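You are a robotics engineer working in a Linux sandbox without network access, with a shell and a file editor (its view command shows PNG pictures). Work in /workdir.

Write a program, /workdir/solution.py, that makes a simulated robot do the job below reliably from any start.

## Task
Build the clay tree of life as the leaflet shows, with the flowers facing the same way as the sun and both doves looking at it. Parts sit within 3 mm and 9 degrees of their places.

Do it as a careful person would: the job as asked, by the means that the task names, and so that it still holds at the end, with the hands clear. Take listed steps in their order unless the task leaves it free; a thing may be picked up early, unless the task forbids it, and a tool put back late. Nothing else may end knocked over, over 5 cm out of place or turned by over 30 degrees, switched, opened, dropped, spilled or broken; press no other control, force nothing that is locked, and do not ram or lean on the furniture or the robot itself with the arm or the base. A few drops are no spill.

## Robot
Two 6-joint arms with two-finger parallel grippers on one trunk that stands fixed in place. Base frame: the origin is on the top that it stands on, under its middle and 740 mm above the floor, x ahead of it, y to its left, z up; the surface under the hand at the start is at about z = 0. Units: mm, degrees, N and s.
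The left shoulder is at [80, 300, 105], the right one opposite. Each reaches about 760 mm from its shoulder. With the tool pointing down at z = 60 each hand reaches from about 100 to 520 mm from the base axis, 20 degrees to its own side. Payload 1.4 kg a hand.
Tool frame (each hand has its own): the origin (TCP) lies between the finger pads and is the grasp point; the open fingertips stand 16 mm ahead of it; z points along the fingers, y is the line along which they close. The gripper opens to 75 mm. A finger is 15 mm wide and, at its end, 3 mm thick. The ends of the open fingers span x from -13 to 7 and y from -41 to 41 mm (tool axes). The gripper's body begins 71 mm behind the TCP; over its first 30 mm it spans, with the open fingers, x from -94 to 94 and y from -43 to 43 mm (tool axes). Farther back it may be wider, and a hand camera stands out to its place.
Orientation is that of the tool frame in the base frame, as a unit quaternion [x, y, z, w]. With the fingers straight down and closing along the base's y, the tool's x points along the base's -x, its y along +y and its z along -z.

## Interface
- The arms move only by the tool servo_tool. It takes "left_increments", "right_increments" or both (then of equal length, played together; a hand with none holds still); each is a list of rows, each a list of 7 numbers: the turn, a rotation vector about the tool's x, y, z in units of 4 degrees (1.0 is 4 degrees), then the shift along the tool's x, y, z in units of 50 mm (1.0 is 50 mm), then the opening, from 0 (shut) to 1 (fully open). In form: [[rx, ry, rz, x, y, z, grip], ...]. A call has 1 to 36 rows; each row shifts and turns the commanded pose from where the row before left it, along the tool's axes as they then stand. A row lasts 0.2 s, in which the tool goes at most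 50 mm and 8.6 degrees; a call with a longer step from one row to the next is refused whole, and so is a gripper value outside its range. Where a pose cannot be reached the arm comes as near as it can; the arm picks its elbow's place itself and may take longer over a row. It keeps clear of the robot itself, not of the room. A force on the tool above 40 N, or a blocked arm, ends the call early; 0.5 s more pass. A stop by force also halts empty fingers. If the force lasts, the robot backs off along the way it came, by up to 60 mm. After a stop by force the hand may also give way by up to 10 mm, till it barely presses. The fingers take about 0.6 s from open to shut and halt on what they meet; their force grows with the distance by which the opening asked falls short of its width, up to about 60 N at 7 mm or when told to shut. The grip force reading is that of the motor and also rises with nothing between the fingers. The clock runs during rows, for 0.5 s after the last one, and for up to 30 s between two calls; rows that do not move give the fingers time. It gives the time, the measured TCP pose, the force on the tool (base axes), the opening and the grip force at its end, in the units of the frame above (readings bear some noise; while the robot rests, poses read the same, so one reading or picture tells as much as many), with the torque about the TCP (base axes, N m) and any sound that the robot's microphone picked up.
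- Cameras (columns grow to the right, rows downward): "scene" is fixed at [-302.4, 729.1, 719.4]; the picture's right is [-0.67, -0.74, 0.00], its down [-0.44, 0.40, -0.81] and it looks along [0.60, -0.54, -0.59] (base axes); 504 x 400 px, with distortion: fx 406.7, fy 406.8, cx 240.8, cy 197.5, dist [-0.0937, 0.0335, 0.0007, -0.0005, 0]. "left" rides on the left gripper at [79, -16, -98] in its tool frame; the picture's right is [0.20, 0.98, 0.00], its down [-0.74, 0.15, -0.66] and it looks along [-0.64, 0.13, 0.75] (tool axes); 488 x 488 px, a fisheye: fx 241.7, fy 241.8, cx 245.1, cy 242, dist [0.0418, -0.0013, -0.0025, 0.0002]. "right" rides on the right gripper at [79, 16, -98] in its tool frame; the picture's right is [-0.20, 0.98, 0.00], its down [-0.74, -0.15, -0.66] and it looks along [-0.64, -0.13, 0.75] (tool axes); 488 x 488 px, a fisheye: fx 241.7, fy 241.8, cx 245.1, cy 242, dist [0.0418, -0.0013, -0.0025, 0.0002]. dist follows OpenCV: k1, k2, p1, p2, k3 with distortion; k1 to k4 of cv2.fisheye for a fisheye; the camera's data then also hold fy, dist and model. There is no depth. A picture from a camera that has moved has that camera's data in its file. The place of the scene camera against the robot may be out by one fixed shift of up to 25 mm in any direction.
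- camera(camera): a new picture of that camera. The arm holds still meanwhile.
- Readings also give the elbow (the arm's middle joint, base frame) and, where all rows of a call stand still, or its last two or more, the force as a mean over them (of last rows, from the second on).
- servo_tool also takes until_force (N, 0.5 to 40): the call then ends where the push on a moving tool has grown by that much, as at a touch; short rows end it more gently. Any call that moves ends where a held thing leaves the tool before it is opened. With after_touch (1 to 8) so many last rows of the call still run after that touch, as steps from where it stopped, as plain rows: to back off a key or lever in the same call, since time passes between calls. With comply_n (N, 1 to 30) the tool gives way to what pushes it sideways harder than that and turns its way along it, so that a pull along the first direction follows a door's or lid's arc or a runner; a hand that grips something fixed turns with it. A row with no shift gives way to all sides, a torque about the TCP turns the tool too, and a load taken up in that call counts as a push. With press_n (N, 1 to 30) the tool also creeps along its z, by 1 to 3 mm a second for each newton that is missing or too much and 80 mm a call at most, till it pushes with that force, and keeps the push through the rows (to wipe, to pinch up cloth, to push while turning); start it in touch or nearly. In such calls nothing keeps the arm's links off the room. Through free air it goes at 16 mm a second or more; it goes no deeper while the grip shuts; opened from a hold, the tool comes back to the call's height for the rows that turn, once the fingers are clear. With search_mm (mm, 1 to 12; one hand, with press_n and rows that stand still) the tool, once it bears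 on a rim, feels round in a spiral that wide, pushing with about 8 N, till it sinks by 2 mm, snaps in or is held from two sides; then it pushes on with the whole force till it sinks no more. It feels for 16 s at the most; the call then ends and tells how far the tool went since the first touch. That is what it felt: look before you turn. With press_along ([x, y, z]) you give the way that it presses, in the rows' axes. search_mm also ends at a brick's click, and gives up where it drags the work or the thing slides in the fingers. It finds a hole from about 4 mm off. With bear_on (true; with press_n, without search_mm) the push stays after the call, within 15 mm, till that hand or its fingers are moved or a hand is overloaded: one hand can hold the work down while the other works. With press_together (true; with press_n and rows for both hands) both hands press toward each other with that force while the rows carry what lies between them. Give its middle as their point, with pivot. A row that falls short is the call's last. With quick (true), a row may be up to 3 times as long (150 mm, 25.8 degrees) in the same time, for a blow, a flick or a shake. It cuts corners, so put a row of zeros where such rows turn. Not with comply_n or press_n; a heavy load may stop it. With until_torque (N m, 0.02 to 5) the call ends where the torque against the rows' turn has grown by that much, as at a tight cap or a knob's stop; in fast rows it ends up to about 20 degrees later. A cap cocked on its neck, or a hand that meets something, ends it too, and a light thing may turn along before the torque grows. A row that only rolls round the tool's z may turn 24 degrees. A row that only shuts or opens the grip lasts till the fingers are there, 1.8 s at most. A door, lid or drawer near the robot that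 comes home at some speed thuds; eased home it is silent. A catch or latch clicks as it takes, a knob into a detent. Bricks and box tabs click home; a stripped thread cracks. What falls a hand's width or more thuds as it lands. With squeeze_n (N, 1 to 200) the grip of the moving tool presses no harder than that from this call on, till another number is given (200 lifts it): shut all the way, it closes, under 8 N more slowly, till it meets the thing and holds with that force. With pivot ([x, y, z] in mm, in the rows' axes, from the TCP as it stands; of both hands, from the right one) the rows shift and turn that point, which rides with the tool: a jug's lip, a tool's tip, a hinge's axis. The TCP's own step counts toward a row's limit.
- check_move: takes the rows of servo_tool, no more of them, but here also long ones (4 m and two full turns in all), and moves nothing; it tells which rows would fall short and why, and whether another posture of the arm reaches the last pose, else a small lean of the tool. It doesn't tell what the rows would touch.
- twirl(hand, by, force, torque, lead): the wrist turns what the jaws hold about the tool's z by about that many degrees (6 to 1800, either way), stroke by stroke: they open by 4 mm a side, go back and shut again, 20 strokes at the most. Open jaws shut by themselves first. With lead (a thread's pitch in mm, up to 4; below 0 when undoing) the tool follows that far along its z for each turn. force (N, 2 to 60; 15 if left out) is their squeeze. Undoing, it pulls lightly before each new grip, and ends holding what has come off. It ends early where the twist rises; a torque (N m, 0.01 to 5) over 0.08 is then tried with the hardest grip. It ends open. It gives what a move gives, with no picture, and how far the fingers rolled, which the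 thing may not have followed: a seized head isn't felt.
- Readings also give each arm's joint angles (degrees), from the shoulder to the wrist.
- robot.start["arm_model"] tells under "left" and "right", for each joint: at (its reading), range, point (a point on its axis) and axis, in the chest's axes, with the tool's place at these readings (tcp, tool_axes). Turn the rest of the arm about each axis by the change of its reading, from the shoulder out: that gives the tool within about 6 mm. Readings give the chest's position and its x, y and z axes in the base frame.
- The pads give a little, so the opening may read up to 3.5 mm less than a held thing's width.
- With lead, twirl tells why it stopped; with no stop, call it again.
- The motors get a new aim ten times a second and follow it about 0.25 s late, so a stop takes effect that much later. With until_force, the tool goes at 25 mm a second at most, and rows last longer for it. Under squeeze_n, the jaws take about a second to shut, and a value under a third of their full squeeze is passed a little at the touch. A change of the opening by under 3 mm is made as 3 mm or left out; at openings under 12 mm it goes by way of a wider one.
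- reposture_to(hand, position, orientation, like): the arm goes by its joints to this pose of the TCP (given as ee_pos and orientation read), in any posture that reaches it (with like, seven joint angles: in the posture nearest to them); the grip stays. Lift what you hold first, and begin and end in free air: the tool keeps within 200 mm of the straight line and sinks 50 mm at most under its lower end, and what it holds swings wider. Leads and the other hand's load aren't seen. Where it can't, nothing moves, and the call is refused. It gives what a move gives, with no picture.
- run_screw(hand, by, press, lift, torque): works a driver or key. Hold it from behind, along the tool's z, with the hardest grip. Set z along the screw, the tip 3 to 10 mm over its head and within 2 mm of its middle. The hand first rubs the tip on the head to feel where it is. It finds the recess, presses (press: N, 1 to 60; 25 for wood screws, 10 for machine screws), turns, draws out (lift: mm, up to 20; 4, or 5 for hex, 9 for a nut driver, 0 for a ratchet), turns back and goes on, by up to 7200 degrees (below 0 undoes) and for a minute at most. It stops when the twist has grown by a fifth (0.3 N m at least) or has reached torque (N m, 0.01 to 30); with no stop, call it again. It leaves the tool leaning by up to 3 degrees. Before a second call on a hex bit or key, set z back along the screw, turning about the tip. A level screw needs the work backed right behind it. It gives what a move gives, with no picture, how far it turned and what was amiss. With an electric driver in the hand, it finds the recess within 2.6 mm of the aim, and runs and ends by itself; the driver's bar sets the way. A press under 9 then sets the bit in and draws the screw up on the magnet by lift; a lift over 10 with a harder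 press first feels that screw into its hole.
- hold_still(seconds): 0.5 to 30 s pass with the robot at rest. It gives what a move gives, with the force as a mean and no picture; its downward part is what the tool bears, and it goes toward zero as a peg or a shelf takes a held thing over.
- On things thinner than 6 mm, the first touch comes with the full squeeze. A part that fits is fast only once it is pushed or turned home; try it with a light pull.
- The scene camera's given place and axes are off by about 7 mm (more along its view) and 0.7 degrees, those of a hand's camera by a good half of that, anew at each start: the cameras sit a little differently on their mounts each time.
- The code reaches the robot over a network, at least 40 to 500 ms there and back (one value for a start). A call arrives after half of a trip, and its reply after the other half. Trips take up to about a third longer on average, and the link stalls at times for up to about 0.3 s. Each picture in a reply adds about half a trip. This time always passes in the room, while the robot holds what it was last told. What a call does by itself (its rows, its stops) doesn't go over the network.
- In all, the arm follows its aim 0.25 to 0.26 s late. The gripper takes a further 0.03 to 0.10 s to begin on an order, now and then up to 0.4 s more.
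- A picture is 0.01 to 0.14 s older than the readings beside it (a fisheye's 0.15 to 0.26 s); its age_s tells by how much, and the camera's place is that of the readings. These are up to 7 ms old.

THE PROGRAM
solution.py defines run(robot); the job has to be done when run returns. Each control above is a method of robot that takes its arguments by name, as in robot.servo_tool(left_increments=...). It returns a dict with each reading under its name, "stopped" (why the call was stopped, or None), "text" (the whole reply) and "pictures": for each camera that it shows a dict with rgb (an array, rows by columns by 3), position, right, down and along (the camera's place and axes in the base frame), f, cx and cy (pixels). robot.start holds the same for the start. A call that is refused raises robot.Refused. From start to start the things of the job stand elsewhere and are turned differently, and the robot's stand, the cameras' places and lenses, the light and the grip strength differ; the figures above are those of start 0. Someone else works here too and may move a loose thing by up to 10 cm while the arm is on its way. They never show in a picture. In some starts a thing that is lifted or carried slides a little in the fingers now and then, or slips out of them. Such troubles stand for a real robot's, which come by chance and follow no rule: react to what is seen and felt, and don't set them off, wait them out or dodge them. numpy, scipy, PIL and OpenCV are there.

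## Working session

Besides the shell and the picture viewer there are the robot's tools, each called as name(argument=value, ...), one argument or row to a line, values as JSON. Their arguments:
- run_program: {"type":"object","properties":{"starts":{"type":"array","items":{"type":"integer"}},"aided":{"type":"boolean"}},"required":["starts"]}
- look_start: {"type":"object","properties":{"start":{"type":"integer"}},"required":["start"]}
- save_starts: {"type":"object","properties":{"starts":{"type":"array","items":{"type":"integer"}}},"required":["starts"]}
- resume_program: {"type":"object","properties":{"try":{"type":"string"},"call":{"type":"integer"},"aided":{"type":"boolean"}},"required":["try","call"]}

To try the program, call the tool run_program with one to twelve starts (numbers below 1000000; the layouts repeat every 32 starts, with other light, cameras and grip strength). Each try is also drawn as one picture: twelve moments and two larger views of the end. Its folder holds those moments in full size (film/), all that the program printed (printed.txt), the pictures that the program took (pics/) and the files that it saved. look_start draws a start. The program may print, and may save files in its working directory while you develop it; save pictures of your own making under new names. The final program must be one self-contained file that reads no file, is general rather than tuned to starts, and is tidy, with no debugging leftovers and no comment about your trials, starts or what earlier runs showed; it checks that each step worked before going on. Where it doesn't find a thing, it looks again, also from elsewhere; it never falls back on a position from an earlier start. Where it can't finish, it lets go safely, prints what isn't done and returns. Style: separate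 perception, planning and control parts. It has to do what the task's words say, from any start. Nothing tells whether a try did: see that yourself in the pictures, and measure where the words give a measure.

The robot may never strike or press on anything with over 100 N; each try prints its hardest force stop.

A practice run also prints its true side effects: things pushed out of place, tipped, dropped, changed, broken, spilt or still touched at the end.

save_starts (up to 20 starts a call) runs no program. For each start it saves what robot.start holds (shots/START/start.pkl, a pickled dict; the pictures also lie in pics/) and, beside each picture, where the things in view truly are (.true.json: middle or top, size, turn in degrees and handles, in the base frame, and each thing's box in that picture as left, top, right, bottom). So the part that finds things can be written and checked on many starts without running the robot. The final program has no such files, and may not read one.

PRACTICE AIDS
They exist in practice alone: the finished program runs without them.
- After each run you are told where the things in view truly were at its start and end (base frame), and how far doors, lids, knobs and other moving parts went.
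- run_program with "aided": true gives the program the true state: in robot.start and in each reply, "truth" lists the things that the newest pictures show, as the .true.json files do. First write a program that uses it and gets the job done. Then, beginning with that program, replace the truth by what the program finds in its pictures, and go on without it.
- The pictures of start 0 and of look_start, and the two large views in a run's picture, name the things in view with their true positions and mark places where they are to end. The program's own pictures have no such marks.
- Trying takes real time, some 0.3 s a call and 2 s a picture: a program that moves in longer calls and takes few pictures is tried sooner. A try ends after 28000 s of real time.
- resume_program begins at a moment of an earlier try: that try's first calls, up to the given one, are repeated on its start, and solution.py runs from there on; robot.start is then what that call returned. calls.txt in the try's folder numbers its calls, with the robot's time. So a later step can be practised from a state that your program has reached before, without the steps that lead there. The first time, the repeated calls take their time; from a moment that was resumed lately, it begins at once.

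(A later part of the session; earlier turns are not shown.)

```bash
cd /workdir; cat src/d_belief.py
```

```text
class Kinematics:
    """One arm's joints; angles in radians, stiffness in N m per radian."""
    STIFFNESS = np.array([300, 330, 330, 20, 12, 10])
    LEAST_BEND = np.radians(22)

    def __init__(self, start, side):
        model, chest = start['arm_model'][side], np.array(start['chest position'])
        self.used = np.flatnonzero(np.linalg.norm(model['axis'], axis=1) > 0.5)
        self.at, self.limits = np.radians(model['at'])[self.used], np.radians(model['range'])[self.used]
        self.points, self.axes = np.array(model['point'])[self.used] + chest, unit(np.array(model['axis'])[self.used])
        self.tool = pose(model['tcp'] + chest, Rotation.from_matrix(np.array(model['tool_axes']).T).as_matrix())
        wrist = self.points[5] + self.axes[5] * ((self.points[4] - self.points[5]) @ self.axes[5])
        self.wrist = transform(inverse(self.tool), wrist)
        self.home = self._angles(self.tool)
        corners = [self._in_plane(p - self.points[0], self.home[0]) for p in (*self.points[1:4], wrist)]
        self.shoulder, self.links = corners[0], np.diff(corners)
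        self.limits[2, 0] = self.at[2] + np.angle(self.links[1] / self.links[0]) + self.LEAST_BEND
        self.senses = np.sign([self.axes[0, 2], np.cross(self.axes[4], self.tool[:3, 2]) @ self.axes[1],
                               -self.axes[5] @ self.tool[:3, 2]])

    @staticmethod
    def _in_plane(vector, bearing):
        return complex(vector[0] * np.cos(bearing) + vector[1] * np.sin(bearing), vector[2])

    def _angles(self, tool):
        """The arm's bearing, and the tool's dip in the arm's plane, its swing out of it and its roll."""
        x, y, _ = transform(tool, self.wrist) - self.points[0]
        bearing = np.arctan2(y, x)
        side = np.array([-np.sin(bearing), np.cos(bearing), 0]) @ tool[:3, :3]
        return np.array([bearing, np.angle(self._in_plane(tool[:3, 2], bearing)),
                         np.arcsin(np.clip(side[2], -1, 1)), np.arctan2(side[1], side[0])])

    def solve(self, tool):
        """Joint angles for a pose, and their least distance to a limit in degrees (below 0: out of reach)."""
        angles = self._angles(tool)
        bearing, dip, swing, roll = wrap(angles - self.home, 2 * np.pi)
        span = (self._in_plane(transform(tool, self.wrist) - self.points[0], angles[0])
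                - self.links[2] * np.exp(1j * dip) - self.shoulder)
        upper, lower = np.abs(self.links[:2])
        cosine = (abs(span) ** 2 + upper ** 2 - lower ** 2) / (2 * upper * abs(span))
        elbow = upper * np.exp(1j * (np.angle(span) + np.arccos(np.clip(cosine, -1, 1))))
        first, second = -np.angle(elbow / self.links[0]), -np.angle((span - elbow) / self.links[1])
        joints = self.at + [self.senses[0] * bearing, first, second - first, -dip - second,
                            self.senses[1] * swing, self.senses[2] * roll]
        margin = np.degrees(np.minimum(joints - self.limits[:, 0], self.limits[:, 1] - joints)).min()
        return joints, min(margin, (upper + lower - abs(span) - 10) / 3)

    def place(self, joints):
        """The tool's pose, and a point on each joint's axis with that axis."""
        moved, points, axes = np.eye(4), [], []
        for point, axis, angle in zip(self.points, self.axes, joints - self.at):
            points.append(transform(moved, point))
            axes.append(moved[:3, :3] @ axis)
            about = rotation(axis * angle)
            moved = moved @ pose(point - about @ point, about)
        return moved @ self.tool, np.array(points), np.array(axes)

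    def within_limits(self, joints, margin=0.03):
        return np.clip(joints, self.limits[:, 0] + margin, self.limits[:, 1] - margin)

    def nearest(self, tool, margin):
        """Joint angles that bring the tool's point to its place, with the tool leaning if it has to."""
        wanted = self.solve(tool)[0]
        joints = self.within_limits(wanted, margin)
        if np.allclose(joints, wanted):
            return joints
        return least_squares(lambda angles: twist_between(self.place(angles)[0], tool) * np.repeat([1, 40], 3), joints,
                             bounds=(self.limits[:, 0] + 0.99 * margin, self.limits[:, 1] - 0.99 * margin), ftol=1e-3).x

    def loaded(self, tool, point, force):
        """The command under which the soft joints push with a force at a point of the tool, without bending."""
        joints = self.solve(tool)[0]
        plain, points, axes = self.place(joints)
        torques = np.cross(axes, transform(tool, point) - points) @ force / 1000
        return self.place(self.within_limits(joints + torques / self.STIFFNESS, 0.004))[0] @ inverse(plain) @ tool


class ArmError:
    """Where a tool truly is, given its reading.

    The unknowns are the joints' zeros (6), their sag per N m (6), the arm's
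    footing (6), and what is left over in the present posture (6).
    """
    LEFT_OVER = spread(0.5, 0.15)
    PRIOR = np.r_[np.radians([2.0] * 6 + [0.6] * 6) ** 2, np.diag(spread((6, 4, 3), 0.4)), np.diag(LEFT_OVER)]

    @staticmethod
    def correct(arm, reading, values):
        """The true pose, and the twists in the base frame that the unknowns give it."""
        joints = arm.solve(reading)[0]
        plain, points, axes = arm.place(joints)
        weights = [(12, 1, points[1:3].mean(0)), (10, 2, points[2:4].mean(0)), (5, 3, points[4]),
                   (7, 5, transform(plain, (-44, 0, -110)))]
        torques = sum(np.sum(np.cross(at - points, (0, 0, -newtons / 1000)) * axes, 1) * (np.arange(6) <= last)
                      for newtons, last, at in weights)
        bent, points, axes = arm.place(joints + values[:6] + values[6:12] * torques)
        footing = pose(arm.points[0])
        true = nudge(nudge(footing, values[12:18]) @ inverse(footing) @ bent @ inverse(plain) @ reading, values[18:])
        turns = np.c_[np.cross(points, axes), axes].T
        return true, np.c_[turns, turns * torques, adjoint(footing), adjoint(true)]


class Belief:
    """A Kalman filter over the arms' errors, the cameras' mounts and the parts' poses.

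    Every frame but the hands' hangs on a parent: a hand, another part, or the table (None).
    """

    def __init__(self, arms, mounts):
        self.arms, self.cov, self.slots = arms, np.zeros((0, 0)), {}
        self.errors, self.readings, self.local, self.parent, self.kind = {}, {}, {}, {}, {}
        self._frames = {}
        for side in arms:
            self.errors[side] = np.zeros(len(ArmError.PRIOR))
            self._restart(side, np.diag(ArmError.PRIOR))
            self.put(side + ' camera', None, side, mounts[side], spread((3, 3, 4), 0.4))

    def copy(self):
        twin = copy.copy(self)
        twin.__dict__.update({name: value.copy() for name, value in vars(self).items()})
        return twin

    def _restart(self, name, cov):
        if name not in self.slots:
            self.slots[name] = slice(len(self.cov), len(self.cov) + len(cov))
            self.cov = np.pad(self.cov, (0, len(cov)))
        slot = self.slots[name]
        self.cov[slot], self.cov[:, slot] = 0, 0
        self.cov[slot, slot] = cov
        self._frames = {}

    def put(self, name, kind, parent, local, cov):
        """Adds a frame or hangs it up anew."""
        self.parent[name], self.local[name] = parent, local
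        if kind:
            self.kind[name] = kind
        self._restart(name, cov)

    def loosen(self, name, cov):
        slot = self.slots[name]
        slot = slice(slot.stop - 6, slot.stop)
        self.cov[slot, slot] += cov

    def read(self, side, reading):
        """Takes a new reading; what was left over in the old posture fades with the way gone."""
        if side in self.readings:
            mm, degrees = gap_between(self.readings[side], reading)
            kept = np.exp(-mm / 60 - degrees / 20 - 0.1 * (mm > 0.4))
            slot = slice(self.slots[side].stop - 6, self.slots[side].stop)
            self.cov[slot] *= kept
            self.cov[:, slot] *= kept
            self.cov[slot, slot] += (1 - kept ** 2) * ArmError.LEFT_OVER
            self.errors[side] = self.errors[side] * np.r_[np.ones(18), np.full(6, kept)]
        self.readings[side] = reading
        self._frames = {}

    def reading_for(self, side, tool):
        """The reading at which the tool truly has this pose."""
        reading = tool
        for _ in range(3):
            reading = reading @ inverse(ArmError.correct(self.arms[side], reading, self.errors[side])[0]) @ tool
        return reading

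    def _frame(self, name):
        if name not in self._frames:
            at, slopes = np.eye(4), np.zeros((6, len(self.cov)))
            if name in self.arms:
                at, slopes[:, self.slots[name]] = ArmError.correct(self.arms[name], self.readings[name],
                                                                   self.errors[name])
            elif name is not None:
                above, inherited = self._frame(self.parent[name])
                at, slopes = above @ self.local[name], inherited.copy()
                slopes[:, self.slots[name]] = adjoint(at)
            self._frames[name] = at, slopes
        return self._frames[name]

    def pose(self, name):
        return self._frame(name)[0]

    def relative(self, name, base):
        """A frame's pose in another, that pose's covariance, and its slopes to the unknowns."""
        (at, slopes), (base_at, base_slopes) = self._frame(name), self._frame(base)
        slopes = adjoint(inverse(at)) @ (slopes - base_slopes)
        return inverse(base_at) @ at, slopes @ self.cov @ slopes.T, slopes

    def _flaws(self, name, base, local):
        """What is wrong with any fit, above all of a held part. A part's size tells little of its distance."""
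        if name not in self.kind:
            return spread(0.12, 0.3)
        kind, ray = self.kind[name], np.zeros(6)
        factor = 3 if self.parent[name] in self.arms else 1
        if self.parent.get(base) in self.arms:
            ray[:3] = (inverse(local)[:3, 3] - kind.middle) / kind.girth * 0.3 * factor
        about_middle = adjoint(shift(*kind.middle))
        return about_middle @ spread(0.12, np.degrees(0.2 * factor / kind.radius)) @ about_middle.T + np.outer(ray, ray)

    def _weigh(self, name, base, fit):
        expected, cov, slopes = self.relative(name, base)
        flaws = self._flaws(name, base, expected)
        inverted = np.linalg.inv(np.eye(6) + fit.information @ (cov + flaws))
        drive = inverted @ (fit.information @ twist_between(expected, fit.local) + fit.pull)
        return slopes, drive, inverted @ fit.information, drive @ (cov + flaws) @ drive

    def surprise(self, name, base, fit):
        return self._weigh(name, base, fit)[3]

    def fuse(self, name, base, fit):
        slopes, drive, gain, _ = self._weigh(name, base, fit)
        lever = self.cov @ slopes.T
        step = lever @ drive
        self.cov = self.cov - lever @ gain @ lever.T
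        self.cov = (self.cov + self.cov.T) / 2
        for other, slot in self.slots.items():
            if other in self.arms:
                self.errors[other] = self.errors[other] + step[slot]
            else:
                self.local[other] = nudge(self.local[other], step[slot])
        self._frames = {}

    def touch(self, name, base, height):
        """Takes in that a part's tip rests on a level face of another, at this height in that one's frame."""
        local, tip = self.relative(name, base)[0], np.array([0, 0, self.kind[name].tip])
        slopes = np.r_[local[2, :3], np.cross(tip, local[2, :3])] / 0.3
        miss = height - transform(local, tip)[2]
        if abs(miss) > 2:
            self.loosen(name, self.jolt(name))
        self.fuse(name, base, Fit(local, np.outer(slopes, slopes), slopes * miss / 0.3, 1, 1))

    def tip_doubt(self, name):
        """The deviation of a held part's tip, in mm."""
        to_tip = adjoint(shift(z=-self.kind[name].tip))[:3]
        return np.sqrt(np.trace(to_tip @ self.relative(name, self.parent[name])[1] @ to_tip.T))

    def forget(self, name):
        del self.kind[name]

    def take(self, side, name, grip):
        """Hangs a part on the hand that has just shut on it; the pads centre it and may turn it a little."""
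        local = self.relative(name, side)[0]
        x, _, z = transform(local, grip.point)
        axis = local[:3, 0 if grip.contact == 'flat' else 2]
        wanted = {'flat': axis * (0, 1, 0), 'line': axis * (1, 0, 1), 'point': axis}[grip.contact]
        local = pose((x, 0, z), rotation(np.cross(axis, unit(wanted))) @ local[:3, :3]) @ shift(*-np.array(grip.point))
        angles = {'flat': (0.4, 0.8, 0.4), 'line': (0.8, 0.8, 0.8), 'point': (1.2, 1.2, 1.2)}[grip.contact]
        from_pads = adjoint(inverse(local) @ shift(x, 0, z))
        self.put(name, None, side, local, from_pads @ spread((0.8, 0.3, 0.8), angles) @ from_pads.T)

    def held_by(self, side):
        return next((name for name in self.kind if self.parent[name] == side), None)

    def only(self, kind_name):
        return next((name for name, kind in self.kind.items() if kind.name == kind_name), None)

    def borne_by(self, base):
        """The parts that have been set on a part, and those on them."""
        return [part for name in self.kind if self.parent[name] == base for part in [name] + self.borne_by(name)]

    def rivals(self, kind, at):
        """The parts that claim much of the same space as one of this kind at this pose, or the other way round."""
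        def share(points, other):
            return np.mean(cKDTree(other).query(points, distance_upper_bound=3)[0] < 3)

        own = transform(at, kind.cloud)
        clouds = {name: transform(self.pose(name), other.cloud) for name, other in self.kind.items()}
        return [name for name, cloud in clouds.items() if share(*sorted((own, cloud), key=len)) > 0.1]

    def laid_out(self, kind=None):
        """The parts that still stand by themselves."""
        return [name for name, own in self.kind.items() if self.parent[name] is None and kind in (None, own)]

    def mesh(self, name):
        return self.kind[name].standing if self.parent[name] is None else self.kind[name].loose

    def jolt(self, name):
        """The covariance of a small sudden move of a part."""
        parent = self.parent[name]
        if parent is None:
            level = adjoint(pose(axes=self.local[name][:3, :3].T))
            return level @ spread((4, 4, 0.3), (0.3, 0.3, 4)) @ level.T
        if parent not in self.arms:
            return spread((0.5, 0.5, 4), 3)
        from_pads = adjoint(inverse(self.local[name]) @ shift(z=6))
        sinking = np.r_[4 * self.pose(parent)[2, :3] * (1, 0, 1), 0, 0, 0]
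        return from_pads @ (spread((1.5, 0.4, 1.5), (1.2, 2.5, 1.2)) + np.outer(sinking, sinking)) @ from_pads.T


class Eyes:
    """Brings the belief into line with pictures."""

    def __init__(self, belief):
        self.belief = belief
        self.cast = {side: np.zeros(3) for side in belief.arms}
        self.votes, self.fits, self.imprints = {}, {}, {}
        self.hidden, self.upset = [], False
        self.picture = self.side = self.width = None

    def draw(self, belief, extra=()):
        """Draws the hand, the parts in view and maybe further items, which come last."""
        self.picture.pose = belief.pose(self.side + ' camera')
        names, items = [self.side], [(hand_mesh(round(self.width * 2) / 2), belief.pose(self.side))]
        for name, kind in belief.kind.items():
            middle = transform(inverse(self.picture.pose) @ belief.pose(name), kind.middle)
            distance = np.linalg.norm(middle)
            off_axis = np.arccos(middle[2] / distance) - np.arcsin(min(kind.radius / distance, 1))
            if off_axis < 1.1 and distance < 330 + 2 * kind.radius:
                names.append(name)
                items.append((belief.mesh(name), belief.pose(name)))
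        return names, Drawing(self.picture, items + list(extra))

    def absorb(self, side, data, width, focus=()):
        """Fits all parts in view. Returns those that should show but don't."""
        self.picture, self.side, self.width = Picture(data, self.cast[side]), side, width
        camera, trial, held = side + ' camera', self.belief.copy(), self.belief.held_by(side)
        names, drawing = self.draw(trial)
        areas = {name: drawing.area(index) for index, name in enumerate(names)}
        order = sorted(names, key=lambda name: (name != side, name != held, -areas[name]))
        seen, jolts, absent, self.hidden = [], {}, [], []
        for name in order:
            sighting = Sighting(drawing, names.index(name))
            if not sighting.usable or areas[name] < 80 or (name == side and not 20 < width):
                self.hidden.append(name)
                continue
            fit, jolt = self._fit_held(trial, name, sighting) if name == held else self._fit(trial, name, sighting, focus)
            if jolt is not None:
                jolts[name] = jolt
                trial.loosen(name, jolt)
            if convincing(fit) and trial.surprise(name, camera, fit) < 25:
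                trial.fuse(name, camera, fit)
                seen.append(name)
            elif name != side and (fit.paint < 0.55 or fit.edges < 0.25) and areas[name] > 150:
                absent.append(name)
            if name != side:
                self.votes[name] += int(name in seen and fit.edges > trial.kind[name].key.edges - 0.1) - (name in absent)
        self._commit(trial, seen, jolts)
        if held and (held in seen or held not in jolts):
            self.memorise(held)
        return absent

    def memorise(self, name):
        """Notes how the part between the fingers looks in the last picture."""
        names, drawing = self.draw(self.belief)
        self.imprints[name] = Imprint(self.picture, drawing.item == names.index(name))

    def _fit(self, belief, name, sighting, focus):
        """Fits an item where it is expected, or a standing part nearby. Gives the fit and the jolt that it implies."""
        expected, cov, _ = belief.relative(name, self.side + ' camera')
        fit = sighting.fit(expected, cov)
        odd = belief.surprise(name, self.side + ' camera', fit) > 25
        if name in belief.laid_out() and (odd or fit.edges < (0.8 if name in focus else 0.45)):
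            other = sighting.fit(expected, cov + belief.jolt(name))
            if convincing(other) and other.edges > 0.5 and merit(other) > merit(fit) + (-0.03 if odd else 0.12):
                return other, belief.jolt(name)
        return fit, None

    def _fit_held(self, belief, name, sighting):
        """Likewise for the held part, which is taken to have slid only where its imprint says so."""
        expected, cov, _ = belief.relative(name, self.side + ' camera')
        middle = transform(expected, sighting.points.mean(0))
        rays = pixel_slopes(self.picture, np.array([middle, middle]), np.eye(2))
        moved, alike = self.imprints[name].compare(self.picture, unit(rays @ -self.picture.pose[2, :3]))
        start = pose(np.linalg.pinv(rays) @ moved) @ expected
        jolt = belief.jolt(name) * min(moved @ moved / 36, 1)
        fit = sighting.refine(expected, cov + jolt, start, (5, 3, 2) if sighting.doubt(start, cov + jolt) > 0.8 else (3, 2))
        if alike < 0.35:
            other = sighting.fit(expected, cov + belief.jolt(name))
            if convincing(other) and merit(other) > merit(fit) + 0.12:
                return other, belief.jolt(name)
        return fit, jolt if moved.any() else None

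    def _commit(self, trial, seen, jolts):
        """Draws the parts where the first round found them, and fuses the finer fits."""
        belief, camera = self.belief, self.side + ' camera'
        for name in belief.kind:
            belief.loosen(name, jolts.get(name, 1e-4 * belief.jolt(name)))
        names, drawing = self.draw(trial)
        self.fits, tints = {}, [np.zeros((30, 3))]
        for name in (name for name in seen if name in names):
            sighting = Sighting(drawing, names.index(name))
            if sighting.usable:
                fit = self.fits[name] = sighting.refine(*belief.relative(name, camera)[:2], sighting.drawn, (2, 2))
                belief.fuse(name, camera, fit)
                tints.append(sighting.tints(fit.local))
        self.cast[self.side] = self.cast[self.side] + 0.5 * np.median(np.vstack(tints), 0)

    def _spots(self, kind, taken, middle, reach):
        """Places on the table where a kind's paint stands out."""
        steps = np.arange(-reach, reach + 1, 2.0)
        grid = np.stack(np.meshgrid(steps + middle[0], steps + middle[1], [kind.rest + kind.key.height]), -1)[:, :, 0]
        pixels = self.picture.project(grid)
        paint = self.picture.paint_map(kind.key.paint) ** 2 * ~taken
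        flat = (self.picture.look_up(paint, pixels) * self.picture.inside(pixels)).astype(np.float32)
        size = kind.key.radius / 2
        peaks = cv2.GaussianBlur(flat, (0, 0), 0.6 * size) - cv2.GaussianBlur(flat, (0, 0), 2 * size)
        highest = cv2.dilate(peaks, np.ones((int(4 * size) | 1,) * 2))
        rows, columns = np.nonzero((peaks >= highest) & (peaks > 0.07))
        best = np.argsort(-peaks[rows, columns])[:6]
        return grid[rows[best], columns[best], :2]

    def _turns(self, kind, spot, tilt):
        """The likeliest poses of a part near a spot, by its paints."""
        mesh = kind.standing
        points, quads = mesh.sample(260, mesh.areas ** 0.8 * (mesh.paint != HOLE) * (mesh.normals[:, 2] > -0.5))
        offsets = kind.key.radius * np.array([-0.5, -0.25, 0, 0.25, 0.5])
        period = 360 if tilt else kind.period
        yaws = np.arange(-90, period - 90, 9) if period > 90 else [0]
        yaws = np.arange(-45, 45, 6) if kind.name == 'foot' else yaws
        stance = shift(z=kind.rest + kind.key.height) @ turn(y=tilt) @ shift(z=-kind.key.height)
        poses = np.array([shift(spot[0] + x, spot[1] + y) @ turn(z=yaw) @ stance
                          for yaw, x, y in product(yaws, offsets, offsets)])
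        placings = inverse(self.picture.pose) @ poses
        eyes = -np.einsum('nij,ni->nj', placings[:, :3, :3], placings[:, :3, 3])
        weights = np.maximum(unit(eyes) @ mesh.normals[quads].T, 0)
        scores = paint_scores(self.picture, placings, points, mesh.paint[quads], 2.0)
        scores = np.sum((scores - 0.3) * weights, 1) / weights.sum(1).mean()
        by_yaw = scores.reshape(len(yaws), -1)
        first = np.argmax(by_yaw.max(1))
        second = np.argmax(by_yaw.max(1) - 9 * (np.abs(wrap(np.array(yaws) - yaws[first], 180)) < 25))
        return [poses[k * by_yaw.shape[1] + by_yaw[k].argmax()] for k in {first, second} if by_yaw[k].max() > 0.03]

    def find(self, name, kind, middle, reach):
        """Looks for a part on the table that the belief doesn't explain yet, and enters it."""
        others, camera = self.belief.copy(), self.side + ' camera'
        load = [(others.mesh(part), others.relative(part, name)[0]) for part in others.borne_by(name)]
        for part in [name] + others.borne_by(name):
            others.kind.pop(part, None)
        taken = cv2.dilate((self.draw(others)[1].item >= 0).astype(np.uint8), np.ones((5, 5))) > 0
        best, tilts = None, [0, kind.fall.angle] if self.upset and kind.fall else [0]
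        for spot in self._spots(kind, taken, middle, reach):
            for guess in (guess for tilt in tilts for guess in self._turns(kind, spot, tilt)):
                fit, trial = self._try_pose(others, name, kind, guess, load)
                if fit and fit.edges > kind.key.edges and fit.paint > 0.65 and (not best or merit(fit) > merit(best[0])):
                    rivals = others.rivals(kind, trial.pose(name))
                    if all(others.kind[rival].radius < kind.radius for rival in rivals):
                        best = fit, trial
            if best:
                break
        if not best:
            return False
        found = best[1].pose(name)
        if not self.astray(kind):
            found = shift(*found[:2, 3], kind.rest) @ turn(z=heading(found))
        self.belief.put(name, kind, None, found, self.unplaced(kind, found))
        self.belief.fuse(name, camera, best[0])
        self.fits[name] = best[0]
        self.votes[name] = 0
        return True

    def astray(self, kind):
        """Once something has fallen, the parts that stand free may be off their board, or askew."""
        return self.upset and kind.rest == BOUGH_BOARD

    def unplaced(self, kind, at):
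        """The covariance of a find before its fit."""
        height, tilt = (7, 8) if self.astray(kind) else (0.4, 0.4)
        level = adjoint(pose(axes=at[:3, :3].T))
        return (level @ spread((30, 30, height), 0) @ level.T
                + spread(0, (tilt, tilt, 15 if kind.period > 90 or kind.name == 'foot' else 0.1)))

    def _try_pose(self, others, name, kind, guess, load):
        camera, fit = self.side + ' camera', None
        trial = others.copy()
        trial.put(name, None, None, guess, self.unplaced(kind, guess))
        expected, cov, _ = trial.relative(name, camera)
        local = expected
        for stage in range(2):
            at = others.pose(camera) @ local
            drawing = self.draw(others, [(mesh, at @ on) for mesh, on in load] + [(kind.standing, at)])[1]
            sighting = Sighting(drawing, len(drawing.items) - 1)
            if not sighting.usable or len(sighting.contour.points) < 30:
                return None, None
            if stage == 0:
                local = sighting.search(local, spread((3, 3, 1), (1, 1, 5)))
            fit = sighting.refine(expected, cov, local, (3, 2, 2) if stage else (5, 4, 3))
            local = fit.local
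            if fit.paint < 0.5:
                return None, None
        if trial.surprise(name, camera, fit) > 20:
            return None, None
        trial.fuse(name, camera, fit)
        return fit, trial

    def wanted(self, kind):
        """How many parts of a kind should still be standing on the table."""
        belief = self.belief
        return SUPPLY[kind.name] - sum(own is kind and belief.parent[name] is not None for name, own in belief.kind.items())

    def lacking(self, kind):
        return sum(self.votes[name] > 0 for name in self.belief.laid_out(kind)) < self.wanted(kind)

    def side_of(self, name):
        return 'left' if self.belief.pose(name)[1, 3] > 0 else 'right'

    def doubt(self, side):
        """Has the parts on one side of the table confirmed anew."""
        for name in self.belief.laid_out():
            if self.side_of(name) == side and not self.belief.borne_by(name):
                self.votes[name] = 0

    def unsure_sides(self):
        """The sides of the table on which a part may still have to be found or confirmed."""
        sides = set()
        for kind in filter(self.lacking, KINDS.values()):
            names = self.belief.laid_out(kind)
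            sides |= set(self.belief.arms if len(names) < self.wanted(kind) else map(self.side_of, names))
        return sides

    def discover(self):
        """Enters parts that haven't been seen before, and drops finds that don't bear out."""
        belief = self.belief
        for kind in (KINDS[name] for name in SUPPLY):
            for name in belief.laid_out(kind):
                rivals = belief.rivals(kind, belief.pose(name))
                doubtful = self.votes[name] < 0 or any(belief.kind[rival].radius > kind.radius for rival in rivals)
                if doubtful and not belief.borne_by(name):
                    belief.forget(name)
            for name in (f'{kind.name} {k + 1}' for k in range(2 * SUPPLY[kind.name] + 1)):
                if name not in belief.kind and not (self.lacking(kind)
                                                    and self.find(name, kind, belief.pose(self.side)[:2, 3], 240)):
                    break

    def keep_best(self):
        for kind in KINDS.values():
            ranked = sorted(self.belief.laid_out(kind), key=lambda name: (not self.belief.borne_by(name), -self.votes[name]))
            for name in ranked[self.wanted(kind):]:
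                self.belief.forget(name)

    def square_apples(self):
        """An apple's peg is hidden, but it stands square to the board like those of its neighbours."""
        belief = self.belief
        flat = [belief.pose(name) for name in belief.laid_out() if belief.kind[name].stem and belief.kind[name].period > 90]
        yaw = np.median([wrap(heading(at), 90) for at in flat] or [0])
        for name in belief.laid_out(KINDS['apple']):
            belief.put(name, None, None, pose(belief.pose(name)[:3, 3]) @ turn(z=yaw), spread((1, 1, 0.4), (0.4, 0.4, 0.1)))
```

```bash
cd /workdir; cat src/e_plan.py
```

```text
# ======================================================================
# Planning
# ======================================================================

TILT, OFFSET = 7.0, 2.0

Place = namedtuple('Place', 'kind holder local depth')
Plan = namedtuple('Plan', 'side name grip hold spin score')


def leaflet():
    """The places in the leaflet's order. Of two like places, the far one comes first.

    A place's depth is how far its part goes down from the first touch to its seat.
    """
    def pair(kind, holder, x, y, z=SOCKET_SEAT):
        return [Place(kind, holder, shift(k * x if not y else x, k * y, z), KINDS[kind].stem) for k in (1, -1)]

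    def on_post(kind, z):
        return [Place(kind, 'foot', shift(z=FOOT_TOP + z), POST_TOP - FOOT_TOP - z)]

    doves = [Place('dove', 'crown', turn(z=yaw) @ shift(0, CROWN_ARM, SOCKET_SEAT), PEG) for yaw in (0, 180)]
    return (on_post('green bough', 0)
            + pair('apple', 'green bough', SHORT_ARM, 0) + pair('pink flower', 'green bough', 0, LONG_ARM)
            + pair('candle', 'green bough', 0, CUP_ARM, CUP_FLOOR)
            + on_post('bead', HUB) + on_post('teal bough', HUB + BEAD)
            + pair('yellow flower', 'teal bough', -TEAL_ARM[0], TEAL_ARM[1])
            + pair('blue flower', 'teal bough', TEAL_ARM[0], TEAL_ARM[1])
            + on_post('bead', 2 * HUB + BEAD) + on_post('crown', 2 * HUB + 2 * BEAD) + doves)


def home(kind, at):
    """The place on its board from which a part is taken."""
    return Place(kind.name, None, at, FIGURE_BOARD - kind.rest - kind.tip if kind.stem else 0.0)


def opening_for(grip):
    return min(round(grip.width + 15), 75)


def segment_distance(points, start, end):
    share = np.clip((points - start) @ (end - start) / np.sum((end - start) ** 2), 0, 1)
    return np.linalg.norm(points - start - share[:, None] * (end - start), axis=1)


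@lru_cache(None)
def hand_cloud(width):
    return np.vstack([Mesh(finger_skins(width)).cloud(3.5), Mesh(palm_skins(width)).cloud(7.0)])


class Room:
    """What one arm has to keep clear of; if it is `alone`, the other arm is taken to be at rest."""
    FAR, ARMS_APART = 25.0, 138.0

    def __init__(self, planner, side, without=None, alone=False):
        belief = planner.belief
        self.planner, self.belief, self.side, self.arm = planner, belief, side, belief.arms[side]
        clouds = [transform(belief.pose(name), kind.cloud) for name, kind in belief.kind.items()
                  if name != without and belief.parent[name] != side]
        self.parts = cKDTree(np.vstack(clouds + [np.zeros((1, 3))]))
        self.bodies, self.links = [(np.zeros(3), np.array([0, 0, 700.0]), 60)], []
        for other, arm in belief.arms.items():
            self.bodies.append((arm.points[0] * (1, 1, 0), arm.points[0] + (0, 0, 60), 48))
            if other != side:
                tool = planner.rest(other) if alone else belief.pose(other)
                points = arm.place(arm.solve(tool)[0])[1]
                self.links = list(zip(points[:4], [*points[1:4], tool[:3, 3]]))

    def clearance(self, tool, joints, cloud):
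        """The least distance from the arm, and from a cloud that rides on its tool, to anything else."""
        plain, links, _ = self.arm.place(joints)
        points, coarse = transform(tool, cloud), transform(tool, cloud[::4])
        forearm = np.vstack([np.linspace(links[2], links[3], 8), np.linspace(links[3], links[5], 4)])
        spine = np.vstack([forearm, np.linspace(links[5], transform(plain, (0, 0, 16)), 5)])
        to_upper_arm = segment_distance(transform(plain, cloud[::4]), links[1], links[2])
        gaps = [self.parts.query(points, distance_upper_bound=self.FAR)[0].min(),
                self.parts.query(forearm, distance_upper_bound=self.FAR + 42)[0].min() - 42,
                self.planner.headroom(points[points[:, 2] < 60] if points[:, 2].min() < 60 else coarse, coarse),
                np.min(to_upper_arm - np.where(cloud[::4, 0] > 30, 44, 50))]
        for start, end, radius in self.bodies:
            gaps += [segment_distance(coarse, start, end).min() - radius,
                     segment_distance(forearm, start, end).min() - radius - 42]
        for start, end in self.links:
            gaps += [segment_distance(coarse, start, end).min() - 75,
                     segment_distance(spine, start, end).min() - self.ARMS_APART]
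        return min(self.FAR, *gaps)

    def in_sight(self, tool, point):
        """Whether the hand's camera would see a point past the other parts."""
        eye = (tool @ self.belief.local[self.side + ' camera'])[:3, 3]
        return self.parts.query(np.linspace(eye, point, 24), distance_upper_bound=6)[0].min() > 5


class Way:
    """A search for a clear way between two postures. Near its ends it may be as tight as they are."""
    LEVERS = np.array([430, 400, 350, 230, 200, 170])

    def __init__(self, room, cloud, first, last):
        self.room, self.arm, self.cloud, self.first, self.last = room, room.arm, cloud, first, last
        self.ends = [(self.arm.place(joints)[0][:3, 3], self._gap(joints)[1] - 2) for joints in (first, last)]

    def _gap(self, joints):
        reading = self.arm.place(joints)[0]
        tool = ArmError.correct(self.arm, reading, self.room.belief.errors[self.room.side])[0]
        return reading[:3, 3], self.room.clearance(tool, joints, self.cloud)

    def _free(self, joints, margin):
        point, gap = self._gap(joints)
        return gap >= min(margin, *(least + np.linalg.norm(point - end) / 10 for end, least in self.ends))

    def _fill(self, *knots):
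        """Joint angles in even steps from knot to knot."""
        path = []
        for start, end in zip(knots, knots[1:]):
            count = int(np.ceil(np.max(np.abs(end - start) * self.LEVERS) / 16))
            path += [start + (end - start) * (k + 1) / count for k in range(count)]
        return path or [knots[-1]]

    def through(self, knots, margin):
        """The path through these postures if it is clear, else None."""
        path = self._fill(*knots)
        order = np.argsort(np.arange(len(path)) % 4, kind='stable')
        return path if all(self._free(path[k], margin) for k in order) else None

    def explore(self, margin):
        """Grows trees of clear paths from both ends until they meet."""
        rng, trees = np.random.default_rng(0), ([[self.first]], [[self.last]])

        def grow(tree, aim, most):
            branch = min(tree, key=lambda branch: np.linalg.norm((branch[-1] - aim) * self.LEVERS))
            steps = list(takewhile(lambda joints: self._free(joints, margin), self._fill(branch[-1], aim)[:most]))
            tree += [branch + [joints] for joints in steps[::-3]]
            return branch + steps[-1:]

        for side in (0, 1) * 400:
            aim = self.first + rng.random() * (self.last - self.first) + rng.normal(size=6) * 170 / self.LEVERS
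            own = grow(trees[side], self.arm.within_limits(aim), 6)
            other = grow(trees[1 - side], own[-1], None)
            if np.allclose(own[-1], other[-1]):
                return self._shorten((own + other[-2::-1])[::1 - 2 * side], margin)
        return None

    def _shorten(self, knots, margin):
        kept, at = [knots[0]], 0
        while at < len(knots) - 1:
            at = next(k for k in range(len(knots) - 1, at, -1)
                      if k == at + 1 or self.through([knots[at], knots[k]], margin))
            kept.append(knots[at])
        return self._fill(*kept)


class Planner:
    """Chooses grips, leans, viewpoints and paths."""

    def __init__(self, belief):
        self.belief, self.boards, self.limits, self.shunned = belief, np.zeros((0, 4)), {}, []
        self.lens = {side: Mesh(lens_skins(belief.local[side + ' camera'])).cloud(3.5) for side in belief.arms}

    def note_table(self):
        """Boards lie under the parts that are laid out; what stands beyond the farthest ones is unknown."""
        belief = self.belief
        self.boards = np.array([(*belief.pose(name)[:2, 3], belief.kind[name].radius + 30, belief.kind[name].rest)
                                for name in belief.laid_out()]).reshape(-1, 4)
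        points = np.vstack([transform(belief.pose(name), belief.kind[name].sparse) for name in belief.kind])
        self.limits = {sign: points[sign * points[:, 1] > 0, 0].max(initial=400) + 10 for sign in (1, -1)}

    def headroom(self, low, coarse):
        on_board = np.linalg.norm(low[:, None, :2] - self.boards[:, :2], axis=2) < self.boards[:, 2]
        gap = np.min(low[:, 2] - np.max(on_board * self.boards[:, 3], 1, initial=0))
        for sign, limit in self.limits.items():
            beyond = coarse[sign * coarse[:, 1] > 120]
            gap = np.min(limit + 0.6 * beyond[:, 2] - beyond[:, 0], initial=gap)
        return gap

    def cloud(self, side, width, load=False):
        """The hand with its camera, and with what it holds, in the tool's frame."""
        clouds = [hand_cloud(round(width)), self.lens[side]]
        held = self.belief.held_by(side)
        if load and held:
            clouds.append(transform(self.belief.local[held], self.belief.kind[held].cloud))
        return np.vstack(clouds)

    def joints(self, side, tool):
        return self.belief.arms[side].solve(self.belief.reading_for(side, tool))

    def seat(self, place):
        return self.belief.pose(self.belief.only(place.holder)) @ place.local

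    def ease(self, room, tool, cloud, rise):
        """Rates a pose and the way straight up from it, by joint margins and clearance: 0 (won't do) to 1."""
        if min(room.arm.solve(shift(z=z) @ tool)[1] for z in (0, rise)) < -8:
            return 0.0
        (low, margin), (high, high_margin) = (self.joints(room.side, shift(z=z) @ tool) for z in (0, rise))
        margin, gap = min(margin, high_margin), room.FAR
        for share in (0, 0.5, 1):
            if margin > 0 and gap > 3:
                gap = min(gap, room.clearance(shift(z=share * rise) @ tool, low + share * (high - low), cloud))
        troubles = sum(side == room.side and np.all(np.less(gap_between(bad, tool), (25, 13)))
                       for side, bad in self.shunned)
        return np.tanh(max(margin, 0) / 7) * np.tanh(max(gap - 3, 0) / 6) * 0.2 ** troubles

    def holds(self, kind, grips, side):
        """The ways of gripping a kind of part in which the open hand is clear of it."""
        own = cKDTree(kind.cloud)
        for grip in grips:
            cloud = self.cloud(side, opening_for(grip))
            for pitch, yaw in product(grip.pitches, grip.yaws):
                hold = shift(*grip.point) @ tool_down(yaw, pitch) @ shift(2, 0, -grip.reach)
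                if own.query(transform(hold, cloud), distance_upper_bound=4)[0].min() > 3.5:
                    yield grip, yaw, pitch, hold

    def shun(self, side, tool):
        """Notes a pose that has given trouble."""
        self.shunned.append((side, tool))

    def choose(self, place, names):
        """The best arm, part and grip for a place, or None."""
        kind, seat, plans = KINDS[place.kind], self.seat(place), []
        for side in self.belief.arms:
            rooms, placings = {name: Room(self, side, name, True) for name in names}, {}
            for (grip, yaw, pitch, hold), name in product(self.holds(kind, kind.grips, side), rooms):
                cloud, picking = self.cloud(side, opening_for(grip)), None
                way = np.linalg.norm(self.belief.pose(name)[:2, 3] - self.belief.arms[side].points[0, :2])
                for spin in range(-180, 180, kind.period or 15) if kind.period < 360 else [0]:
                    key = grip.point, pitch, (yaw, spin) if kind.period > 90 else wrap(yaw + spin)
                    if key not in placings:
                        placings[key] = self.ease(rooms[name], seat @ turn(z=spin) @ hold, cloud, place.depth + 8)
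                    if placings[key] and picking is None:
                        at = self.belief.pose(name)
                        picking = (self.ease(rooms[name], at @ hold, cloud, 40)
                                   * (1 if rooms[name].in_sight(at @ hold, transform(at, grip.point)) else 0.5))
                    if placings[key] and picking:
                        cost = abs(pitch - grip.best) / 60 + abs(spin) / {0: 1500, 90: 900}.get(kind.period, 150) + way / 2000
                        plans.append(Plan(side, name, grip, hold, spin, np.log(picking * placings[key]) - cost))
        return max(plans, key=lambda plan: plan.score, default=None)

    def _free_places(self, room, kind, lying):
        """Places on a part's board, each with its cost. One that leans a little rights itself when let go.

        A toppled part can also be laid down again with its bottom away from the robot, which makes it easy to take.
        """
        turns = [(yaw, tilt, abs(tilt) / 20 + abs(wrap(yaw, kind.period or 1)) / 60)
                 for yaw, tilt in product(range(-180, 180, 30), (0, 20, -20) if lying else (0,))]
        for (x, y, _, top), (yaw, tilt, cost) in product(self.boards, turns + [(180, lying, 4)] * bool(lying)):
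            at = shift(x, y) @ turn(z=yaw) @ turn(y=tilt)
            at[2, 3] = top - transform(at, kind.cloud)[:, 2].min()
            if top == kind.rest and room.parts.query(transform(at, kind.sparse), distance_upper_bound=20)[0].min() > 15:
                yield Place(kind.name, None, at, 0.0), cost

    def restore(self, name):
        """The best plan and place for standing a part up, or turning it handily, on its board; or None."""
        kind, at, options = self.belief.kind[name], self.belief.pose(name), []
        lying, grips = kind.fall if kind.fall and lean(at) > 45 else (0, kind.grips)
        for side in self.belief.arms:
            room = Room(self, side, name, True)
            places = list(self._free_places(room, kind, lying))
            for grip, _, _, hold in self.holds(kind, grips, side):
                cloud = self.cloud(side, opening_for(grip))
                picking = self.ease(room, at @ hold, cloud, 40)
                for place, cost in places if picking else ():
                    placing = self.ease(room, place.local @ hold, cloud, 20)
                    if placing:
                        options.append((Plan(side, name, grip, hold, 0, np.log(picking * placing) - cost), place))
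        return max(options, key=lambda option: option[0].score, default=None)

    def poised(self, place, spin, height, offset=(0, 0), tilt=(0, 0)):
        """A part's pose with its tip at a height above the first touch, set off sideways and leaning."""
        tip = KINDS[place.kind].tip
        return (self.seat(place) @ shift(*offset, tip + place.depth + height) @ turn(-tilt[1], tilt[0])
                @ turn(z=spin) @ shift(z=-tip))

    def corners(self, side, place, spin, width):
        """The directions of the hole's corners toward which the held part may lean, the easiest first."""
        room, cloud = Room(self, side), self.cloud(side, width)
        hold = inverse(self.belief.local[self.belief.held_by(side)])
        corners = unit(list(product((1, -1), repeat=2)))
        ease = np.array([self.ease(room, self.poised(place, spin, -3, 5 * corner, TILT * corner) @ hold, cloud, 12)
                         for corner in corners])
        return [corners[k] for k in np.argsort(-ease) if ease[k] >= 0.5 * ease.max()]

    def _within_reach(self, side, tool, slack):
        return self.belief.arms[side].nearest(self.belief.reading_for(side, tool), slack)

    def _arches(self, side, goal, slack):
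        """Postures by which to go up, over and down to a pose, the lowest first."""
        arm, start = self.belief.arms[side], self.belief.pose(side)
        lowest = min(start[2, 3], goal[2, 3])
        for rise, out in sorted(product(range(0, 260, 25), (0, 50, 100, -50)), key=lambda p: p[0] + 0.7 * abs(p[1])):
            up, down = ([self._within_reach(side, shift(z=np.clip(lowest + rise - end[2, 3], 0, most)) @ end, slack)
                         for most in (30, None)] for end in (start, goal))
            middle = arm.place((up[1] + down[1]) / 2)[0]
            middle[:2, 3] += out * unit(middle[:2, 3] - arm.points[0, :2])
            yield *up, arm.within_limits(arm.solve(middle)[0], slack), *down[::-1]

    def route(self, side, goal, width, slack):
        """Readings along a clear way to a pose, with some slack to the joints' limits; None if there is none."""
        arm = self.belief.arms[side]
        first, last = arm.solve(self.belief.readings[side])[0], self._within_reach(side, goal, slack)
        way = Way(Room(self, side), self.cloud(side, width, load=True), first, last)
        arches = (way.through([first, *arch, last], margin) for margin in (14, 8) for arch in self._arches(side, goal, slack))
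        path = next(filter(None, arches), None) or way.explore(10) or way.explore(5)
        return path and [arm.place(joints)[0] for joints in path]

    def lookouts(self, side):
        """Poses from which an arm's camera sweeps its side of the table."""
        sign, shoulder = (1 if side == 'left' else -1), self.belief.arms[side].points[0]
        sweep = {'left': ((0, 280), (45, 250), (15, 220), (-35, 240)), 'right': ((0, 280), (0, 210), (-25, 220), (-35, 310))}
        more = ((-10, 350), (-45, 270), (25, 310), (-62, 260), (60, 300), (-10, 200))
        return [shift(*shoulder[:2], 215) @ turn(z=sign * bearing) @ shift(reach) @ tool_down(0, 14)
                for bearing, reach in sweep[side] + more]

    def is_clear(self, side, tool, room=None):
        """Whether a pose is in reach and well away from everything, however far the fingers are open."""
        if self.belief.arms[side].solve(tool)[1] < -12:
            return False
        joints = self._within_reach(side, tool, 0.03)
        cloud = np.vstack([self.cloud(side, 75, load=True), hand_cloud(20)])
        return (room or Room(self, side)).clearance(tool, joints, cloud) > 22

    def rest(self, side):
        """Where an idle arm waits."""
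        shoulder = self.belief.arms[side].points[0]
        return shift(*shoulder[:2], 200) @ turn(z=35 * np.sign(shoulder[1])) @ shift(340) @ tool_down(0, 18)

    def viewpoints(self, side, point, count):
        """Poses from which a point shows clear of the fingers: well apart, and the handiest first."""
        room, mount, options, chosen = Room(self, side), self.belief.local[side + ' camera'], [], []
        for yaw, pitch, distance, ahead in product(range(-150, 180, 30), range(0, 60, 15), (200, 260, 320), (0.45, 0.8)):
            tool = tool_down(yaw, pitch)
            tool[:3, 3] = point - tool[:3, :3] @ transform(mount, distance * unit([0, -ahead, 1]))
            options.append((np.dot(gap_between(self.belief.pose(side), tool), (1, 2)) + 1.5 * distance, tool))
        for _, tool in sorted(options, key=lambda option: option[0]):
            if (len(chosen) < count and all(gap_between(tool, other)[0] > 50 for other in chosen)
                    and self.joints(side, tool)[1] > 2 and self.is_clear(side, tool, room)):
                chosen.append(tool)
        return chosen
```

```bash
cd /workdir; sed -n 1,290p src/f_control.py
```

```text
# ======================================================================
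# Control
# ======================================================================

class Trouble(Exception):
    """A step didn't go as meant."""


class Blocked(Trouble):
    """The arm could not get to a pose."""


class Lost(Trouble):
    """A part is not where it was taken to be."""


class Slipped(Exception):
    """The held part has left the fingers."""


def tool_reading(reply, side):
    return pose(reply[side + '_ee_pos'], Rotation.from_quat(reply[side + '_orientation']).as_matrix())


class Arm:
    """Moves one arm. `command` is the pose that it is told; soft joints let it fall behind on contact."""
    SQUEEZE = 45

    def __init__(self, robot, side, belief, planner):
        self.robot, self.side, self.belief, self.planner = robot, side, belief, planner
        self.opening, self.gripped = 75.0, 0.0
        self._note(robot.start)
        self.command = self.reading

    def _note(self, reply):
        self.reading, self.width = tool_reading(reply, self.side), reply[self.side + '_grip_width']
        self.belief.read(self.side, self.reading)

    def play(self, poses, stride=20.0, rests=1, **options):
        """Commands a series of poses. Returns False if one of them was out of reach."""
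        rows, grip = [], self.opening / 75
        for goal in poses:
            mm, degrees = gap_between(self.command, goal)
            for left in range(int(max(mm / stride, degrees / min(6, stride))) + 1, 0, -1):
                step = twist_between(self.command, goal) / left
                rows.append([*(np.degrees(step[3:]) / 4).tolist(), *(step[:3] / 50).tolist(), grip])
                self.command = nudge(self.command, step)
        rows += [[0.0] * 6 + [grip]] * rests
        for first in range(0, len(rows), 36):
            reply = self.robot.servo_tool(**{self.side + '_increments': rows[first:first + 36]}, **options)
            self._note(self.robot.hold_still(seconds=1) if reply['stopped'] else reply)
            if self.width < min(self.gripped - 5, 0.6 * self.gripped):
                self.command, self.gripped = self.reading, 0.0
                raise Slipped('a part has slipped out of the fingers')
            if reply['stopped'] or 'out of reach' in reply['text']:
                self.command = self.reading
                if reply['stopped']:
                    raise Blocked('the arm was stopped')
                return False
        return True

    def steer(self, tool, stride=2.0, **options):
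        """Commands a true pose, whether or not the tool can follow."""
        return self.play([self.belief.reading_for(self.side, tool)], stride, **options)

    def press(self, tool, point, newtons):
        """Commands a true pose together with a push straight down at a point of the tool."""
        reading = self.belief.reading_for(self.side, tool)
        return self.play([self.belief.arms[self.side].loaded(reading, point, np.array([0, 0, -newtons]))], 1.5)

    def reach(self, tool, within=2.0, stride=10.0, **options):
        """Goes straight to a true pose through free air."""
        for _ in range(4):
            self.command = self.reading
            if not self.steer(tool, stride, rests=2, **options):
                raise Blocked('a pose is out of reach')
            mm, degrees = gap_between(self.belief.pose(self.side), tool)
            if mm < within and degrees < within:
                return
        if mm > 6:
            raise Blocked('the arm fell short')

    def travel(self, tool):
        """Goes to a true pose round whatever is in the way."""
        for slack in (0.03, 0.08, 0.16):
            route = self.planner.route(self.side, tool, max(self.width, self.opening), slack)
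            if route is None:
                raise Blocked('there is no clear way')
            self.command = self.reading
            if self.play(route, 30, rests=2) and np.all(np.less(gap_between(self.reading, route[-1]), (25, 10))):
                return
        raise Blocked('the arm fell short')

    def rise(self, height, stride=6.0):
        self.command = self.reading
        self.play([shift(z=height) @ self.reading], stride, rests=2)

    def open(self, width):
        self.opening, self.gripped = float(width), 0.0
        self.play([], rests=3)

    def shut(self):
        self.opening = 0.0
        self.play([], rests=7, squeeze_n=self.SQUEEZE)
        self.gripped = self.width

    def park(self):
        rest = self.planner.rest(self.side)
        if gap_between(self.belief.pose(self.side), rest)[0] > 30:
            self.travel(rest)


class Scout:
    """Takes pictures and moves the cameras to where they are needed."""

    def __init__(self, robot, arms, planner):
        self.robot, self.arms, self.planner, self.belief = robot, arms, planner, planner.belief
        self.eyes = Eyes(self.belief)
        for side, arm in arms.items():
            self.eyes.absorb(side, robot.start['pictures'][side], arm.width)

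    def snap(self, arm, focus=()):
        data = self.robot.camera(camera=arm.side)['pictures'][arm.side]
        return self.eyes.absorb(arm.side, data, arm.width, focus)

    def look(self, arm, *focus):
        """Takes a picture and follows up parts that have been moved. Tells whether those in focus show."""
        for name in self.snap(arm, focus):
            if self.belief.parent[name] is None:
                self.eyes.find(name, self.belief.kind[name], self.belief.pose(name)[:2, 3], 130)
        return all(name in self.eyes.fits for name in focus)

    def tour(self, arm, poses):
        """Stops at those of the poses that the arm can get to."""
        for tool in poses:
            if self.planner.is_clear(arm.side, tool):
                with suppress(Blocked):
                    arm.travel(tool)
                    yield

    def survey(self):
        """Sweeps the table until every part has been seen from two places."""
        for first, last in ((0, 4), (4, 6), (6, 8), (8, 10)):
            for side, arm in self.arms.items():
                if side in self.eyes.unsure_sides():
                    for other in self.arms.values():
                        if other is not arm:
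                            other.park()
                    for _ in self.tour(arm, self.planner.lookouts(side)[first:last]):
                        self.snap(arm)
                        self.eyes.discover()
        self.eyes.keep_best()
        self.eyes.square_apples()
        if not self.belief.only('foot'):
            raise Trouble('the foot was not found')

    def search(self, arm, point):
        """Looks round a point where a part has fallen, and then over the whole table if need be."""
        self.eyes.upset = True
        self.eyes.doubt('left' if point[1] > 0 else 'right')
        for _ in self.tour(arm, self.planner.viewpoints(arm.side, np.array([*point, 20]), 6)):
            self.snap(arm)
            self.eyes.discover()
            if not self.eyes.unsure_sides():
                break
        self.survey()

    def seek(self, arm, name):
        """Looks for a standing part from other places. Tells whether it was found."""
        kind, last = self.belief.kind[name], self.belief.pose(name)
        return any(self.look(arm, name) or self.eyes.find(name, kind, last[:2, 3], 200)
                   for _ in self.tour(arm, self.planner.viewpoints(arm.side, transform(last, kind.middle), 5)))

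    def inspect(self, arm):
        """Looks the tree over. Gives the parts that are missing from it."""
        foot = self.belief.only('foot')
        parts = self.belief.borne_by(foot)
        self.eyes.votes.update(dict.fromkeys(parts, 0))
        for _ in self.tour(arm, self.planner.viewpoints(arm.side, transform(self.belief.pose(foot), (0, 0, 120)), 3)):
            self.snap(arm)
        return [name for name in parts if self.eyes.votes[name] < -1]


class Carrier:
    """Takes one part with one arm and sets it into a place.

    A path is a function that gives the part's pose for a height of its tip above the first touch.
    """
    ROCKING = spread(0.2, (0.8, 0.8, 1))

    def __init__(self, arm, scout, plan):
        self.arm, self.scout, self.plan, self.belief, self.planner = arm, scout, plan, arm.belief, arm.planner
        self.name, self.kind = plan.name, self.belief.kind[plan.name]

    def holding(self):
        return self.belief.held_by(self.arm.side) == self.name

    def pick(self):
        arm, name, grip = self.arm, self.name, self.plan.grip
        planned = self.belief.pose(name)
        arm.opening = opening_for(grip)
        arm.travel(shift(z=40) @ planned @ self.plan.hold)
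        for height in (20, 0, 0):
            seen = self.scout.look(arm, name) or (not height and name in self.scout.eyes.hidden)
            if not seen or max(gap_between(planned, self.belief.pose(name))) > 10:
                arm.rise(max(0, (planned @ self.plan.hold)[2, 3] + 40 - self.belief.pose(arm.side)[2, 3]))
                raise Lost(f'the {self.kind.name} was not where it had been')
            goal = shift(z=height) @ self.belief.pose(name) @ self.plan.hold
            if gap_between(self.belief.pose(arm.side), goal)[0] > 1.5:
                arm.reach(goal, 1.5 if height else 1.0, 5)
        arm.shut()
        if abs(arm.width + 1.5 - grip.width) > 4.5:
            arm.open(opening_for(grip))
            arm.rise(40)
            raise Trouble(f'the grip on the {self.kind.name} missed')
        self.scout.snap(arm)
        self.scout.eyes.memorise(name)
        self.belief.take(arm.side, name, grip)
        arm.rise(32, 4)
        self.watch()

    def watch(self):
        """Looks at the held part and at what is near it."""
        self.scout.look(self.arm, self.name)

    def tool_for(self, part):
        return part @ inverse(self.belief.local[self.name])

    def height(self, path):
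        """How far the part's tip is above where path(0) would have it."""
        tip = (0, 0, self.kind.tip)
        return (transform(self.belief.pose(self.name), tip) - transform(path(0), tip))[2]

    def approach(self, place, path, height):
        """Carries the part to its place, which may have been moved meanwhile."""
        holder, foot = self.belief.only(place.holder), self.belief.only('foot')
        for _ in range(4):
            planned = path(height)
            self.arm.travel(self.tool_for(planned))
            self.watch()
            if holder and not {holder, foot} & set(self.scout.eyes.fits):
                self.scout.seek(self.arm, foot)
            elif max(gap_between(planned, path(height))) < 10:
                return
        raise Trouble(f'the place for the {self.kind.name} was not found')

    def line_up(self, path, height, within):
        """Brings the part onto a path, which each picture refines."""
        for _ in range(3):
            self.arm.reach(self.tool_for(path(height)), within, 6)
            self.watch()
            if gap_between(self.tool_for(path(height)), self.belief.pose(self.arm.side))[0] < within + 0.4:
                return

    def lower(self, path, heights, give):
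        """Lowers the part along a path. Tells whether it came to bear on something.

        The first height lies in free air, where the step takes up the joints' friction.
        """
        arm = self.arm
        arm.command = arm.reading
        arm.steer(self.tool_for(path(heights[0])))
        arm.command = arm.reading
        for height in heights[1:]:
            arm.steer(self.tool_for(path(height)), 2.5)
            if self.height(path) > height + give:
                return True
        return False

    def bear(self, path, newtons):
        """Pushes the part down along a path from where it is. Gives the way that it went."""
        height = self.height(path)
        tip = transform(self.belief.local[self.name], (0, 0, self.kind.tip))
        self.arm.press(self.tool_for(path(height)), tip, newtons)
        return height - self.height(path)

    def withdraw(self, path, height):
        self.arm.steer(self.tool_for(path(height)), 4)

    def watch_touching(self, place):
        """Looks while the part bears on its holder, which rocks a little under it."""
        self.rock(place)
        self.watch()

    def rock(self, place):
        if place.holder:
            holder = self.belief.only(place.holder)
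            self.belief.loosen(holder, self.ROCKING if self.belief.parent[holder] else spread((0.5, 0.5, 0.1), (0.1, 0.1, 0.5)))
```

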